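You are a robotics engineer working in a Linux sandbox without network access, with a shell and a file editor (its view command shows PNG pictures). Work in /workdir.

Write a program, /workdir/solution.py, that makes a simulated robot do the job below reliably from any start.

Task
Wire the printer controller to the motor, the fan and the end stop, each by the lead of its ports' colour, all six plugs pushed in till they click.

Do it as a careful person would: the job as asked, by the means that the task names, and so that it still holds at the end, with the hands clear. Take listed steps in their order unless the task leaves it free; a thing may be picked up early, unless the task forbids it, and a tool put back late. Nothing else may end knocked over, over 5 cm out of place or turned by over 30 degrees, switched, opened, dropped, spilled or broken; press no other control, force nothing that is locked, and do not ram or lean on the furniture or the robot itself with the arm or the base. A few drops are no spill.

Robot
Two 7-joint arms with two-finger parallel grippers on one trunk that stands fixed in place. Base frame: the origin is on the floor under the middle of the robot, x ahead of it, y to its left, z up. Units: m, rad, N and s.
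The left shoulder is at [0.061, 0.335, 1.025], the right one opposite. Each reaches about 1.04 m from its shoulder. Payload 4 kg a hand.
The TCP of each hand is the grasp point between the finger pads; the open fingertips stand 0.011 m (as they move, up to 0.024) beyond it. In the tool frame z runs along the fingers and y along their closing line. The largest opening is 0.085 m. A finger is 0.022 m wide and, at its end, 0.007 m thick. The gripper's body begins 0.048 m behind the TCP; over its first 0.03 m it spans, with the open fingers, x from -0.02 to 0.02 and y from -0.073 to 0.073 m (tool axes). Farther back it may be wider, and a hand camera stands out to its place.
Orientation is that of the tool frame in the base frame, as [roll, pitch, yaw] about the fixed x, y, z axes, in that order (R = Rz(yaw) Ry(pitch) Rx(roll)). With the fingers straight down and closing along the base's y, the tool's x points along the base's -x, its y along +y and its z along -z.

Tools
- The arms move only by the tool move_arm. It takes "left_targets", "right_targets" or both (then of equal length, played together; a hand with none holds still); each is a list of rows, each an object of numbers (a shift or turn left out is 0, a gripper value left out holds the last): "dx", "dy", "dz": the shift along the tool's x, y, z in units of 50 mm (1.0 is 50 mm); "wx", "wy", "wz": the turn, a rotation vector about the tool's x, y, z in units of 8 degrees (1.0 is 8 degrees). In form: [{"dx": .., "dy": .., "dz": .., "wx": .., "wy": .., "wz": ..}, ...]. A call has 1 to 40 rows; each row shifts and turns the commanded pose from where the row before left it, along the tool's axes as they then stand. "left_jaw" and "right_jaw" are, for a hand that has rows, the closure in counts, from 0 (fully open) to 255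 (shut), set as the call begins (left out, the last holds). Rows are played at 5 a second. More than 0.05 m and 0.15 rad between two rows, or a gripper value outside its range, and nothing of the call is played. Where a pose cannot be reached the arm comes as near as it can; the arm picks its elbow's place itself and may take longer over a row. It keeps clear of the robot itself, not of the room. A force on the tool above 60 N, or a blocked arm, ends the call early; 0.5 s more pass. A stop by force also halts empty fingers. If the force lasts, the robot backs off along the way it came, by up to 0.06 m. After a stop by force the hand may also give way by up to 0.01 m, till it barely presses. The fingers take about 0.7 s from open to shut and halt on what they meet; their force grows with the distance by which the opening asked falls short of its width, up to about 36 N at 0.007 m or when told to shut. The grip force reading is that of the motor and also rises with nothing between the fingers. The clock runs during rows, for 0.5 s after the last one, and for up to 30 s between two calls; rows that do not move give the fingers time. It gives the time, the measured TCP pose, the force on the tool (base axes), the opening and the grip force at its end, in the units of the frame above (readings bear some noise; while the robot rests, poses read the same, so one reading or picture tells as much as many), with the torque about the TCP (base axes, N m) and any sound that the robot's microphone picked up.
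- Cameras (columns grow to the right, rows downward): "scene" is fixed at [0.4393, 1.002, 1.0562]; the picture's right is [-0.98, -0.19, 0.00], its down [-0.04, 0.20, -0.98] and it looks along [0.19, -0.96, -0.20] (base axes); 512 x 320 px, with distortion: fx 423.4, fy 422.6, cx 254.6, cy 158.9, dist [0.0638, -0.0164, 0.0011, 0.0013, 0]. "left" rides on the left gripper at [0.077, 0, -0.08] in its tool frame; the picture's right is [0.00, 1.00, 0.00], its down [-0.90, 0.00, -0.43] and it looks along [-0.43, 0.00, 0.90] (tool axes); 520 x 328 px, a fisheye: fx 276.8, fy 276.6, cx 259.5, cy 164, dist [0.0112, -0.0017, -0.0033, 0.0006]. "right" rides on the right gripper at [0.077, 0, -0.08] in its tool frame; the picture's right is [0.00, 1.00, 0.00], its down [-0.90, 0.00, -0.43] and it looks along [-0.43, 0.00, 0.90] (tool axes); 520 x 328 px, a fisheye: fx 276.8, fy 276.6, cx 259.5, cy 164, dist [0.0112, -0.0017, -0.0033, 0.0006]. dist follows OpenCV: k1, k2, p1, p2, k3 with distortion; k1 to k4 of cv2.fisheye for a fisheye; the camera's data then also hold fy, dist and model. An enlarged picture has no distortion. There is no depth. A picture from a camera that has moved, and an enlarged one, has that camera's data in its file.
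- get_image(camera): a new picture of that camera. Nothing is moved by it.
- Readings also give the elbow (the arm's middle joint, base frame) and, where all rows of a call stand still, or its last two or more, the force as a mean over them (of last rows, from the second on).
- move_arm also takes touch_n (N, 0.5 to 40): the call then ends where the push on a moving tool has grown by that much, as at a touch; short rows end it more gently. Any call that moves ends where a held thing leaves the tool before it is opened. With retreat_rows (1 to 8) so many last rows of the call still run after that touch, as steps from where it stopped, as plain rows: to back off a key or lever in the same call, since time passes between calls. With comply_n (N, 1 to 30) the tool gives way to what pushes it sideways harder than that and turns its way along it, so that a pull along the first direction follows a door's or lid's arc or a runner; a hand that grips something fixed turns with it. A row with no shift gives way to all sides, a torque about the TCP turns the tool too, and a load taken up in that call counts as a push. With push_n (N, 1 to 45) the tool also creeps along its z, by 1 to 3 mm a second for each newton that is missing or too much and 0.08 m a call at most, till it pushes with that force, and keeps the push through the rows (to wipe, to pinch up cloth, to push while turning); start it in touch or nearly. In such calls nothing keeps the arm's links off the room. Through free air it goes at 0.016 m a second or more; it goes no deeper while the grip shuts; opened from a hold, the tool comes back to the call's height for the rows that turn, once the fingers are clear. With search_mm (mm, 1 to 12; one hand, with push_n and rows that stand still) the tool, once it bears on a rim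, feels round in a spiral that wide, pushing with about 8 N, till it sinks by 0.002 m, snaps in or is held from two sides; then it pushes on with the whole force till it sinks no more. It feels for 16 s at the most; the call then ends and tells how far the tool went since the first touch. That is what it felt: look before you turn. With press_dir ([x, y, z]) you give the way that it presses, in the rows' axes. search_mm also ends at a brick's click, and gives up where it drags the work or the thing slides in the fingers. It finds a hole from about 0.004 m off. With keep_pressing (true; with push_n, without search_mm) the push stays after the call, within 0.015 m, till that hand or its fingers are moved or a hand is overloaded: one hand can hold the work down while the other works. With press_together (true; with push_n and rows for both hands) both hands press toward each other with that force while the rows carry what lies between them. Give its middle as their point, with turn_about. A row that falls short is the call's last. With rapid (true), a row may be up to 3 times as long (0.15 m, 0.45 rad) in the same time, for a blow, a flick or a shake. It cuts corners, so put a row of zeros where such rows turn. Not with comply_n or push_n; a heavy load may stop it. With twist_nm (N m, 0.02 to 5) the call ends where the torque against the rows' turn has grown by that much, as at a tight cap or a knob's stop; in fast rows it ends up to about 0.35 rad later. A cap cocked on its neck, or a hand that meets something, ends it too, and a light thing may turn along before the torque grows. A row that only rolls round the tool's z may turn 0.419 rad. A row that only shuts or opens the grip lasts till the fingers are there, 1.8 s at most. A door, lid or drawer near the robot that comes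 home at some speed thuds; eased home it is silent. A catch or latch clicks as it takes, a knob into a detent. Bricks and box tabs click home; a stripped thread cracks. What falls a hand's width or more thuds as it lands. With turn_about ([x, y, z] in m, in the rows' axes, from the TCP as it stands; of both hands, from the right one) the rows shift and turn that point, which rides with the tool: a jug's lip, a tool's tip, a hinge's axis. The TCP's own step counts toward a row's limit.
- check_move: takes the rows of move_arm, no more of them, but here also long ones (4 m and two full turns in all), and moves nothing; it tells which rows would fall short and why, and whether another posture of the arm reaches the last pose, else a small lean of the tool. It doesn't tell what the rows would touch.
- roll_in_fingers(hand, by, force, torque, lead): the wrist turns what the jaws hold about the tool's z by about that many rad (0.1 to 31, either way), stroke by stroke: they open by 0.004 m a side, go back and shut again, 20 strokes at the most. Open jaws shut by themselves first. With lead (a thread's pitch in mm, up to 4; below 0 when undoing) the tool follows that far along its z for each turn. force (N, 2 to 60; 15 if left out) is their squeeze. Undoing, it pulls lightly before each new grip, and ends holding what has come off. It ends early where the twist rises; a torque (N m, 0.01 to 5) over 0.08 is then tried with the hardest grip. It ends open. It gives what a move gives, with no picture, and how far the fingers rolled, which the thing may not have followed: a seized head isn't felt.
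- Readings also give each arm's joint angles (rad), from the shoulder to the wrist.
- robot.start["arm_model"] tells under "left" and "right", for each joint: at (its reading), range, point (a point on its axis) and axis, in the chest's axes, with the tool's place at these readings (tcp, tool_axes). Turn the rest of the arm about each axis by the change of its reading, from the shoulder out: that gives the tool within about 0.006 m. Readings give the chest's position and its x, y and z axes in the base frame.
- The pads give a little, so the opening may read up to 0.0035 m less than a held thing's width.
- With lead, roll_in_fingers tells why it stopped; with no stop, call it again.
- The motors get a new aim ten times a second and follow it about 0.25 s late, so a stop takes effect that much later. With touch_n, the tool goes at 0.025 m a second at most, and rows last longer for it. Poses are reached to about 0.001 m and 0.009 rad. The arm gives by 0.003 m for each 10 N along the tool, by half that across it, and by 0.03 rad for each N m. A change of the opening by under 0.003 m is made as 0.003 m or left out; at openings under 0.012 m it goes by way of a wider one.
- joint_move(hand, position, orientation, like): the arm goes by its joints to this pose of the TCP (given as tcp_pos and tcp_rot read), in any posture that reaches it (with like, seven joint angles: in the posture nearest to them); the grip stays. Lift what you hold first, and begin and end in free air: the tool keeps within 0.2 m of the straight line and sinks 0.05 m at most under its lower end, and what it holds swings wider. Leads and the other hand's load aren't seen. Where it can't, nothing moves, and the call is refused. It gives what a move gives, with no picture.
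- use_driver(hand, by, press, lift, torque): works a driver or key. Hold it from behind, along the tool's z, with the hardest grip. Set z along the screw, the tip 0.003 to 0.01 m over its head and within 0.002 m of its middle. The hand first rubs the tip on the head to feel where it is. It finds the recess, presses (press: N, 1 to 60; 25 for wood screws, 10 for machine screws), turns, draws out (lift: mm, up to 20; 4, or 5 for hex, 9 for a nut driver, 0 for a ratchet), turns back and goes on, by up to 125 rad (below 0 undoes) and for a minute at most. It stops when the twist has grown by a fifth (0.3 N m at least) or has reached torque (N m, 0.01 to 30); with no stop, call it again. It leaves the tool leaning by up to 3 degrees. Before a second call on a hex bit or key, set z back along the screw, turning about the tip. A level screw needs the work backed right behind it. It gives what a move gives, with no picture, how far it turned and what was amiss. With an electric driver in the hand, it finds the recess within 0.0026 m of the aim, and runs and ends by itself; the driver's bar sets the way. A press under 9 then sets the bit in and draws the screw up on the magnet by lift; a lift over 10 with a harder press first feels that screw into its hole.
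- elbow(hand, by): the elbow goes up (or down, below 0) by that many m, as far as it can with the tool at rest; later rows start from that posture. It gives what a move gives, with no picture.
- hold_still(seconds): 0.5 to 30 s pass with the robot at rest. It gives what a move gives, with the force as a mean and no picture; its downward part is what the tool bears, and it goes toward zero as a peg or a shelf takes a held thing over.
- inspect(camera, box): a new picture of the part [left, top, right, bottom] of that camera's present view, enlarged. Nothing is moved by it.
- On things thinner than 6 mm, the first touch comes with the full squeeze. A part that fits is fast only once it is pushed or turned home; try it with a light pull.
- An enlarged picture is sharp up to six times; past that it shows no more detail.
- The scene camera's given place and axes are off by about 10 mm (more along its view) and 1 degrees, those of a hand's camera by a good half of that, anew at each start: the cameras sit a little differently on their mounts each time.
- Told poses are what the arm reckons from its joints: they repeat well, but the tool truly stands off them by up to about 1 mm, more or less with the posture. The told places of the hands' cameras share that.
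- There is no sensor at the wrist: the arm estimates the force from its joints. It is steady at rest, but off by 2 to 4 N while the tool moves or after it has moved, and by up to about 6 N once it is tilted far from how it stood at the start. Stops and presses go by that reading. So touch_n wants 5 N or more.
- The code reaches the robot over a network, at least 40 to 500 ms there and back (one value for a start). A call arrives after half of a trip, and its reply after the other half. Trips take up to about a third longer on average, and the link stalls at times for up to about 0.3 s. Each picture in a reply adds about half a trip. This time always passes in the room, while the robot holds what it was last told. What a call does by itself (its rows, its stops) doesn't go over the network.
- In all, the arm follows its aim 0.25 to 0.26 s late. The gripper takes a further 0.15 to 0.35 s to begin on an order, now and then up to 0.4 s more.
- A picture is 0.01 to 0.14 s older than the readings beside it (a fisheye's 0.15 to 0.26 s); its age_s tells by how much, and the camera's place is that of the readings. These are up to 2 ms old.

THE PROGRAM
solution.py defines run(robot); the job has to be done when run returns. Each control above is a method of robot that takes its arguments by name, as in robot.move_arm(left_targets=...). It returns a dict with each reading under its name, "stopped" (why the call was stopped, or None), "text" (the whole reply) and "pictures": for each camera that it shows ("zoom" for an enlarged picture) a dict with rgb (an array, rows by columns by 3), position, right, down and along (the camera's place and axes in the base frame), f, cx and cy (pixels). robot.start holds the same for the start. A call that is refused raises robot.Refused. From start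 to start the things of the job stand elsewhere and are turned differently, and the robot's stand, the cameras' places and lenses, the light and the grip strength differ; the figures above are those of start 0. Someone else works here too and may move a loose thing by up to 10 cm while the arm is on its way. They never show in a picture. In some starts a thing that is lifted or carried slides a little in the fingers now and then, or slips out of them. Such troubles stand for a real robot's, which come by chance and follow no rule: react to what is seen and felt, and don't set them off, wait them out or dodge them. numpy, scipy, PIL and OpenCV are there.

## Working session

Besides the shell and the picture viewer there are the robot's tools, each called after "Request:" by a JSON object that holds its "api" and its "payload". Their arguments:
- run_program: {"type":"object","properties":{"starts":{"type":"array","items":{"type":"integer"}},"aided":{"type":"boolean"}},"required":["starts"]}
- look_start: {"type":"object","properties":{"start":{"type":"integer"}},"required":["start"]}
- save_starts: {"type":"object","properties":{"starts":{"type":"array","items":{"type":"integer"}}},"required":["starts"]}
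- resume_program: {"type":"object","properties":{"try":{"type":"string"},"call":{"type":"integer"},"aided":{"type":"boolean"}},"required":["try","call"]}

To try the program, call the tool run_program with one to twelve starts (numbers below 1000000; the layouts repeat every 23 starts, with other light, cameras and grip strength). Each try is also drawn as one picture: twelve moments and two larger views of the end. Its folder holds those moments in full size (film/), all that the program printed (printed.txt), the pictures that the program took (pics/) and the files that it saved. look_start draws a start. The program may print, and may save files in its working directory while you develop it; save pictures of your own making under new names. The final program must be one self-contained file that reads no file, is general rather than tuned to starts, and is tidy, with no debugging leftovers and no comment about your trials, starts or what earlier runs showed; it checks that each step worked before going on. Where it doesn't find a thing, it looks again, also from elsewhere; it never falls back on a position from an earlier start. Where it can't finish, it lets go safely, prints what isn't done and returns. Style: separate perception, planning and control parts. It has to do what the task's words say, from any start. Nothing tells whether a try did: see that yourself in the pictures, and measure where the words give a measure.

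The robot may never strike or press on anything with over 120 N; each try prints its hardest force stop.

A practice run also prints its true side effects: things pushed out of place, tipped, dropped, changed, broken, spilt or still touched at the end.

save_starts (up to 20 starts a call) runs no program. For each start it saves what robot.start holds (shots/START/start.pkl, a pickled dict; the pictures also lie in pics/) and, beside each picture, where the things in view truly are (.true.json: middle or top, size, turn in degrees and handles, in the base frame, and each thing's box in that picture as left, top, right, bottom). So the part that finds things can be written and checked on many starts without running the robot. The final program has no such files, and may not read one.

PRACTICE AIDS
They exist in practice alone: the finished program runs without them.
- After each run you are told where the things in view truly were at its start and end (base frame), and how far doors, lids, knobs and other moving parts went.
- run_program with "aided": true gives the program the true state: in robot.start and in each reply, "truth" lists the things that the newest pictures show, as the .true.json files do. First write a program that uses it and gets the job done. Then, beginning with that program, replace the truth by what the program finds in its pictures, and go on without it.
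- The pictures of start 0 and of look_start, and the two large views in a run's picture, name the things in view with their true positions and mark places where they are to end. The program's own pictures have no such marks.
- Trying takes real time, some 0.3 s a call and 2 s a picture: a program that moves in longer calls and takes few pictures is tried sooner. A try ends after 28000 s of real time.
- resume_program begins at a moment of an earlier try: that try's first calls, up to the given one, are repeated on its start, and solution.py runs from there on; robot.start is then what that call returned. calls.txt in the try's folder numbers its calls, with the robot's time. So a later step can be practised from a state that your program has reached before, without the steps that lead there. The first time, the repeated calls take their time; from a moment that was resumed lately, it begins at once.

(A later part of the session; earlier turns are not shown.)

```bash
cd /workdir && cat src/d_control.py
```

```text
# ----------------------------------------------------------------- control

class Setback(Exception):
    """A step did not work out."""


def tcp(reading, hand):
    return Pose(reading[f"{hand}_tcp_pos"], Rotation.from_euler("xyz", reading[f"{hand}_tcp_rot"]).as_matrix())


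def rows_along(start, waypoints, step):
    """The rows of move_arm that lead from start through the waypoints."""
    rows = []
    for waypoint in waypoints:
        for pose in between(start, waypoint, step):
            change = (start.inverse() @ pose).vector() / np.repeat([50 * MM, 8 * DEG], 3)
            rows.append(dict(zip(("dx", "dy", "dz", "wx", "wy", "wz"), change.tolist())))
            start = pose
    return rows


class Arm:
    """The left arm with its gripper and its camera."""

    def __init__(self, robot):
        self.robot = robot
        self.reading = robot.start
        self.lens = View(robot.start["pictures"]["left"])
        self.told_camera = self.pose.inverse() @ self.lens.told
        self.mount = Pose()
        self.sounds = []

    @property
    def pose(self):
        return tcp(self.reading, "left")

    @property
    def camera(self):
        return self.told_camera @ self.mount

    @property
    def opening(self):
        return self.reading["left_opening"]

    @property
    def force(self):
        return np.array(self.reading["left_force"])

    def play(self, rows, **options):
        """Plays rows; False if they were cut short."""
        for first in range(0, len(rows), 40):
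            self.reading = self.robot.move_arm(left_targets=rows[first:first + 40], **options)
            self.sounds += re.findall(r"heard: (.*)", self.reading["text"])
            if self.reading["stopped"]:
                return False
        return True

    def move(self, *waypoints, step=30 * MM, **options):
        return self.play(rows_along(self.pose, waypoints, step) + [{}] * 2, **options)

    def creep(self, target, direction, distances, **options):
        """Closes in on target along direction in stages, each of which takes out the last one's error."""
        return all(self.move(target.moved(-distance * MM * direction), step=3 * MM, **options)
                   for distance in distances)

    def grip(self, opening):
        counts = int(np.clip(255 * (1 - opening / FULL_OPENING), 0, 255))
        self.play([{}] * 6, left_jaw=counts)

    def look(self, points=None):
        """A picture, enlarged around the points if any are given."""
        if points is None:
            return View(self.robot.get_image(camera="left")["pictures"]["left"], self.mount)
        pixels = np.clip(self.lens.project(points, self.pose @ self.camera), 0, self.lens.size)
        half = np.maximum(np.ptp(pixels, axis=0) / 2, 44)
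        middle = np.clip((pixels.min(0) + pixels.max(0)) / 2, half, self.lens.size - half)
        box = [int(value) for value in (*(middle - half), *(middle + half))]
        return View(self.robot.inspect(camera="left", box=box)["pictures"]["zoom"], self.mount)

    def make_ready(self):
        """Moves the right hand out of the way and gives the left wrist room to turn both ways."""
        right = tcp(self.reading, "right")
        rest = Pose([0.32, -0.36, 1.1], right.R)
        self.reading = self.robot.move_arm(right_targets=rows_along(right, [rest], 30 * MM))
        home = Pose([0.42, 0.15, 1.1], hand_axes())
        self.move(home)
        if abs(self.reading["left_joint angles"][6]) > np.pi / 2:
            self.flip_wrist()
            self.move(home)

    def flip_wrist(self):
        """Changes to the wrist's other posture, with the hand almost in line with the forearm so that it swings little."""
        hand = self.pose
        wrist = withdrawn(hand, WRIST_BEHIND_TCP).p
        forearm = unit(wrist - self.reading["left_elbow"])
        bend = np.arccos(hand.R[:, 2] @ forearm)
        self.move(Pose(wrist, turn(unit(np.cross(hand.R[:, 2], forearm)) * (bend - 0.3))) @ hand.moved(-wrist))
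        joints = np.array(self.reading["left_joint angles"]) * [1, 1, 1, 1, 1, -1, 1] + [0, 0, 0, 0, np.pi, 0, np.pi]
        self.reading = self.robot.joint_move(hand="left", position=self.reading["left_tcp_pos"],
                                             orientation=self.reading["left_tcp_rot"], like=wrapped(joints).tolist())


class Job:
    """The steps of the work. Each checks its outcome and raises Setback if that is not as meant."""

    def __init__(self, robot):
        self.arm = Arm(robot)
        self.row = None
        self.views = []
        self.setbacks = dict.fromkeys(COLOURS, 0)

    def travel(self, goal, opening=None, careful=False):
        """Goes to goal over the things on the bench. A careful hand stops if its lead snags."""
        waypoints = route(self.row, self.arm.pose, goal, max(opening or 0, self.arm.opening))
        options = {"touch_n": 12} if careful else {}
        if opening is not None:
            options["left_jaw"] = int(255 * (1 - opening / FULL_OPENING))
        if not self.arm.move(*waypoints, **options):
            raise Setback("the hand was stopped on its way")

    def look_from(self, target, heading, slant, distance, points=None):
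        for farther in np.arange(0, 0.2, 0.02):
            hand = viewing_pose(self.arm.camera, target, heading, slant, distance + farther)
            if room_for(self.row, [hand], FULL_OPENING) > 15 * MM:
                break
        self.travel(hand, FULL_OPENING)
        return self.arm.look(points)

    # Finding things.

    def find_boxes(self):
        for x, y in ((0.68, 0.28), (0.62, 0.1), (0.62, 0.45), (0.5, 0.28), (0.62, -0.1)):
            self.arm.move(viewing_pose(self.arm.camera, np.array([x, y, TYPICAL_BENCH]), 0, 15 * DEG, 0.45))
            guess = find_controller(self.arm.look())
            if guess is None:
                continue
            for aside, slant, distance in ((0, 50, 0.34), (-0.05, 58, 0.4), (0.05, 45, 0.3)):
                self.arm.move(viewing_pose(self.arm.camera, guess([0, aside, 0]), guess.heading, slant * DEG, distance))
                self.row = find_row(self.arm.look(guess(corners([0, -0.3, -0.06], [0, 0.3, 0.06]))), guess)
                if self.row and self.measure_ports():
                    return
        self.row = None
        raise Setback("the boxes were not found")

    def measure_ports(self):
        """Measures the ports closely, and with them the camera's mount; False if a box was not seen well."""
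        row, sightings = self.row, []
        for box, pose in sorted(row.boxes.items(), key=lambda item: row.frame.inverse()(item[1].p)[1]):
            ports = [port for port in row.ports if port.box == box]
            patches = np.vstack([port.pose(corners([0, -0.032, -0.027], [0, 0.032, 0.027])) for port in ports])
            angles = [(0, 35), (0, 62), (-35, 45), (35, 45), (-18, 55), (18, 55)]
            wanted, seen = (4 if box == "controller" else 2), 0
            for aside, slant in angles:
                view = self.look_from(pose.p, row.heading + aside * DEG, slant * DEG, 0.19, patches)
                found = [(view, port, measure_patch(view, port)) for port in ports]
                found = [sighting for sighting in found if sighting[2] is not None]
                sightings += found
                seen += bool(found)
                if seen == wanted:
                    break
            if not seen:
                return False
        self.arm.mount, self.row, misfits = calibrate(row, sightings)
        return np.median(misfits) < 0.5 * MM

    def survey(self):
        """The loose plugs of the leads that are not done."""
        row, plugs = self.row, []
        self.views = []
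        stations = [(-0.11, -0.12, 0), (-0.11, 0.12, 0), (-0.04, 0.26, 0), (-0.04, -0.26, 0), (-0.03, 0, 0), (-0.24, 0, 0)]
        stations[:2] = sorted(stations[:2], key=lambda station: np.linalg.norm(row.frame(station) - self.arm.pose.p))
        wanted = {colour: sum(not port.filled for port in row.ports_of(colour)) for colour in COLOURS}
        for station in stations:
            area = row.frame(station + corners([-0.15, -0.2, 0], [0.15, 0.2, 0]))
            self.views.append(self.look_from(row.frame(station), row.heading, 15 * DEG, 0.37, area))
            plugs = distinct(plugs + find_plugs(self.views[-1], row))
            best = [[plug for plug in plugs if plug.colour == colour][:wanted[colour]] for colour in COLOURS]
            if len(self.views) >= 2 and sum(map(len, best)) == sum(wanted.values()):
                break
        return sum(best, [])

    def look_closely(self, plug):
        area = plug.pose(corners([-0.06, -0.04, 0], [0.025, 0.04, 0]))
        view = self.look_from(plug.middle, wrapped(plug.pose.heading, self.row.heading), 12 * DEG, 0.23, area)
        found = locate_on_bench(view, self.row, plug)
        if found is None:
            raise Setback(f"the {plug.colour} plug is no longer where it was seen")
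        return found

    # Handling.

    def lower_onto(self, grip):
        """Brings the open fingers down to a grip on the bench, by feel."""
        arm, down = self.arm, grip.hand.R[:, 2]
        self.travel(withdrawn(grip.hand, APPROACH), grip.opening)
        if arm.creep(grip.hand, down, (18, 12), touch_n=8):
            arm.creep(grip.hand, down, (0,) if grip.style.height else (2, -6), touch_n=6)
        if (grip.hand.p - arm.pose.p) @ down > 2.5 * MM:
            raise Setback("the fingers came down on something")

    def pick(self, plug, grip):
        """Takes a plug from the bench. Returns its pose in the hand and whether it is held squarely."""
        arm, colour = self.arm, plug.colour
        self.lower_onto(grip)
        arm.grip(0)
        held = arm.pose.inverse() @ plug.pose
        if arm.opening < CABLE_WIDTH + 1 * MM and grip.style.back < PLUG_LENGTH:
            raise Setback(f"the fingers missed the {colour} plug")
        if not grip.style.square or abs(arm.opening - PLUG_WIDTH[colour]) > 1 * MM:
            return held, False
        held = Pose(held.p * [1, 0, 1], np.diag([-1.0, 1.0, -1.0]) @ turn([0, np.arctan2(held.R[2, 0], -held.R[0, 0]), 0]))
        seen = self.look_in_hand(colour, held, (3, 1, 0.02, 0.02, 0.02, 0.02))
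        return seen.pose, seen.score > 0.4

    def look_in_hand(self, colour, held, leeway):
        hand = self.arm.pose
        view = self.arm.look((hand @ held)(corners([-28 * MM, -13 * MM, -9 * MM], [12 * MM, 13 * MM, 9 * MM])))
        return locate_in_hand(view, hand, self.arm.opening, colour, held, leeway)

    def lift(self, held):
        """Draws the plug back a little, from under anything that lies on it, and raises it."""
        hand = self.arm.pose
        back = hand.moved(-12 * MM * (hand @ held).R[:, 0] + 4 * MM * UP)
        if not self.arm.move(back, withdrawn(back, APPROACH), touch_n=12):
            raise Setback("the lead did not come up freely")

    def let_go(self, width):
        self.arm.grip(width + 10 * MM)
        self.arm.move(withdrawn(self.arm.pose, APPROACH), step=10 * MM)

    def lay_down(self, held, spot):
        hand, opening = spot @ held.inverse(), self.arm.opening
        hand = hand.moved(max(self.row.bench - hand(fingertips(opening))[:, 2].min(), 0) * UP)
        self.travel(hand.moved(20 * MM * UP), careful=True)
        self.arm.move(hand.moved(1.5 * MM * UP), step=3 * MM, touch_n=6)
        self.let_go(opening)

    def check_hold(self, colour, held, width):
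        """The plug's pose in the hand, looked at anew in case it has slid."""
        if self.arm.opening < width - 4 * MM:
            raise Setback(f"the {colour} plug slipped out of the fingers")
        seen = self.look_in_hand(colour, held, (3, 1, 3, 0.3, 8, 0.3))
        if seen.score < 0.4:
            return held
        change = (held.inverse() @ seen.pose).vector()
        ray = unit(held.inverse()(self.arm.camera.p))
        across = change[:3] - ray * (ray @ change[:3])
        if np.linalg.norm(across) > 1 * MM or abs(change[4]) > 3 * DEG or np.linalg.norm(change[:3]) > 4 * MM:
            return seen.pose
        return held @ Pose(across)

    def push_home(self, port, held, feel):
        """One push into the port, straight or feeling round for the slot. True if the plug clicked."""
        arm, axis = self.arm, port.pose.R[:, 0]
        seated = port.pose @ held.inverse()
        arm.creep(seated, axis, (20, 15, 10.5), touch_n=8)
        arm.sounds.clear()
        if feel:
            arm.play([{}] * 5, push_n=22, search_mm=4, press_dir=(axis @ arm.pose.R).tolist())
        else:
            arm.move(seated.moved(11 * MM * axis), step=1.2 * MM, touch_n=21)
        if "snap" not in arm.sounds and (seated.p - arm.pose.p) @ axis < NOSE_LENGTH - 1 * MM:
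            arm.move(arm.pose.moved(20 * MM * axis), step=1.2 * MM, touch_n=30)
        push = -arm.force @ axis
        if push > 7:
            arm.move(arm.pose.moved(-0.45 * MM * push * axis), step=2 * MM)
        return "snap" in arm.sounds and "pop" not in arm.sounds

    def insert(self, port, held):
        """Seats the plug that the hand holds, and lets go of it."""
        arm, width = self.arm, self.arm.opening
        for attempt in range(3):
            waiting = port.pose @ Pose([-55 * MM, 0, 0]) @ held.inverse()
            waiting = within_reach(waiting, (waiting @ held).p)
            if attempt:
                arm.move(arm.pose.moved(-STANDOFF * port.pose.R[:, 0]), waiting, step=5 * MM)
            else:
                self.travel(waiting, careful=True)
            held = self.check_hold(port.colour, held, width)
            arm.move(port.pose @ Pose([-26 * MM, 0, 0]) @ held.inverse(), step=10 * MM)
            if self.push_home(port, held, feel=attempt > 0):
                port.filled = True
                self.let_go(width)
                return
        arm.move(arm.pose.moved(-STANDOFF * port.pose.R[:, 0]), step=5 * MM)
        spot = free_spot(self.row, Plug(port.colour, arm.pose @ held), self.views)
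        self.lay_down(held, spot)
        raise Setback(f"the plug did not click into {port}")

    def transfer(self, source, target):
        """Takes the plug out of one port with a rolled hand and seats it in another, farther off."""
        arm, axis = self.arm, source.pose.R[:, 0]
        roll = roll_for(target)
        hand = grip_in_port(source, roll)
        width = PLUG_WIDTH[source.colour] * np.cos(roll) + PLUG_HEIGHT * abs(np.sin(roll))
        self.travel(withdrawn(hand, APPROACH), width + 8 * MM)
        arm.creep(hand, hand.R[:, 2], (22, 8, 0), touch_n=8)
        arm.grip(0)
        if abs(arm.opening - width) > 2 * MM:
            source.filled = arm.opening > width / 2
            raise Setback(f"the fingers got no hold on the plug in {source}")
        held = arm.pose.inverse() @ source.pose
        arm.sounds.clear()
        arm.move(arm.pose.moved(-28 * MM * axis), step=1.5 * MM, touch_n=45)
        if "pop" not in arm.sounds:
            raise Setback(f"the plug did not come out of {source}")
        source.filled = False
        self.insert(target, held)

    def tug(self, plug):
        """Moves a plug that can't be gripped toward a free spot by its cable."""
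        view = min(self.views, key=lambda view: np.linalg.norm(view.pose.p - plug.middle))
        grip = cable_grip(self.row, plug, view)
        if grip is None:
            raise Setback(f"there is no way to take hold of the {plug.colour} lead")
        shift = free_spot(self.row, plug, self.views).p - plug.pose.p
        self.lower_onto(grip)
        self.arm.grip(0)
        raised = self.arm.pose.moved(6 * MM * UP)
        self.arm.move(raised, raised.moved(unit(shift) * np.clip(np.linalg.norm(shift), 0.04, 0.12)), touch_n=10)
        self.let_go(CABLE_WIDTH)

    # The whole.

    def step(self):
        row = self.row
        for colour in COLOURS:
            controller, device = row.ports_of(colour)
            if controller.filled and not device.filled and roll_for(device):
                self.colour = colour
                return self.transfer(controller, device)
        plugs = self.survey()
        if not plugs:
            raise Setback("no loose plug was found")
        plug, port = next_plug(row, plugs, self.setbacks)
        self.colour = plug.colour
        plug = self.look_closely(plug)
        grip = plug_grip(row, plug, port)
        if grip is None:
            return self.tug(plug)
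        held, square = self.pick(plug, grip)
        self.lift(held)
        if square:
            self.insert(port, held)
        else:
            self.lay_down(held, free_spot(row, plug, self.views))

    def wire(self):
        for _ in range(20):
            if all(port.filled for port in self.row.ports):
                return
            try:
                self.step()
            except Setback as setback:
                print(f"Trying again: {setback}.")
                self.setbacks[self.colour] += 1
                self.let_go(self.arm.opening)

    def clear_hands(self):
        if self.row:
            self.travel(viewing_pose(self.arm.camera, self.row.frame([-0.1, 0, 0]), self.row.heading, 30 * DEG, 0.4))


def run(robot):
    job = Job(robot)
    job.arm.make_ready()
    job.find_boxes()
    job.wire()
    job.clear_hands()
    job.arm.look()
```

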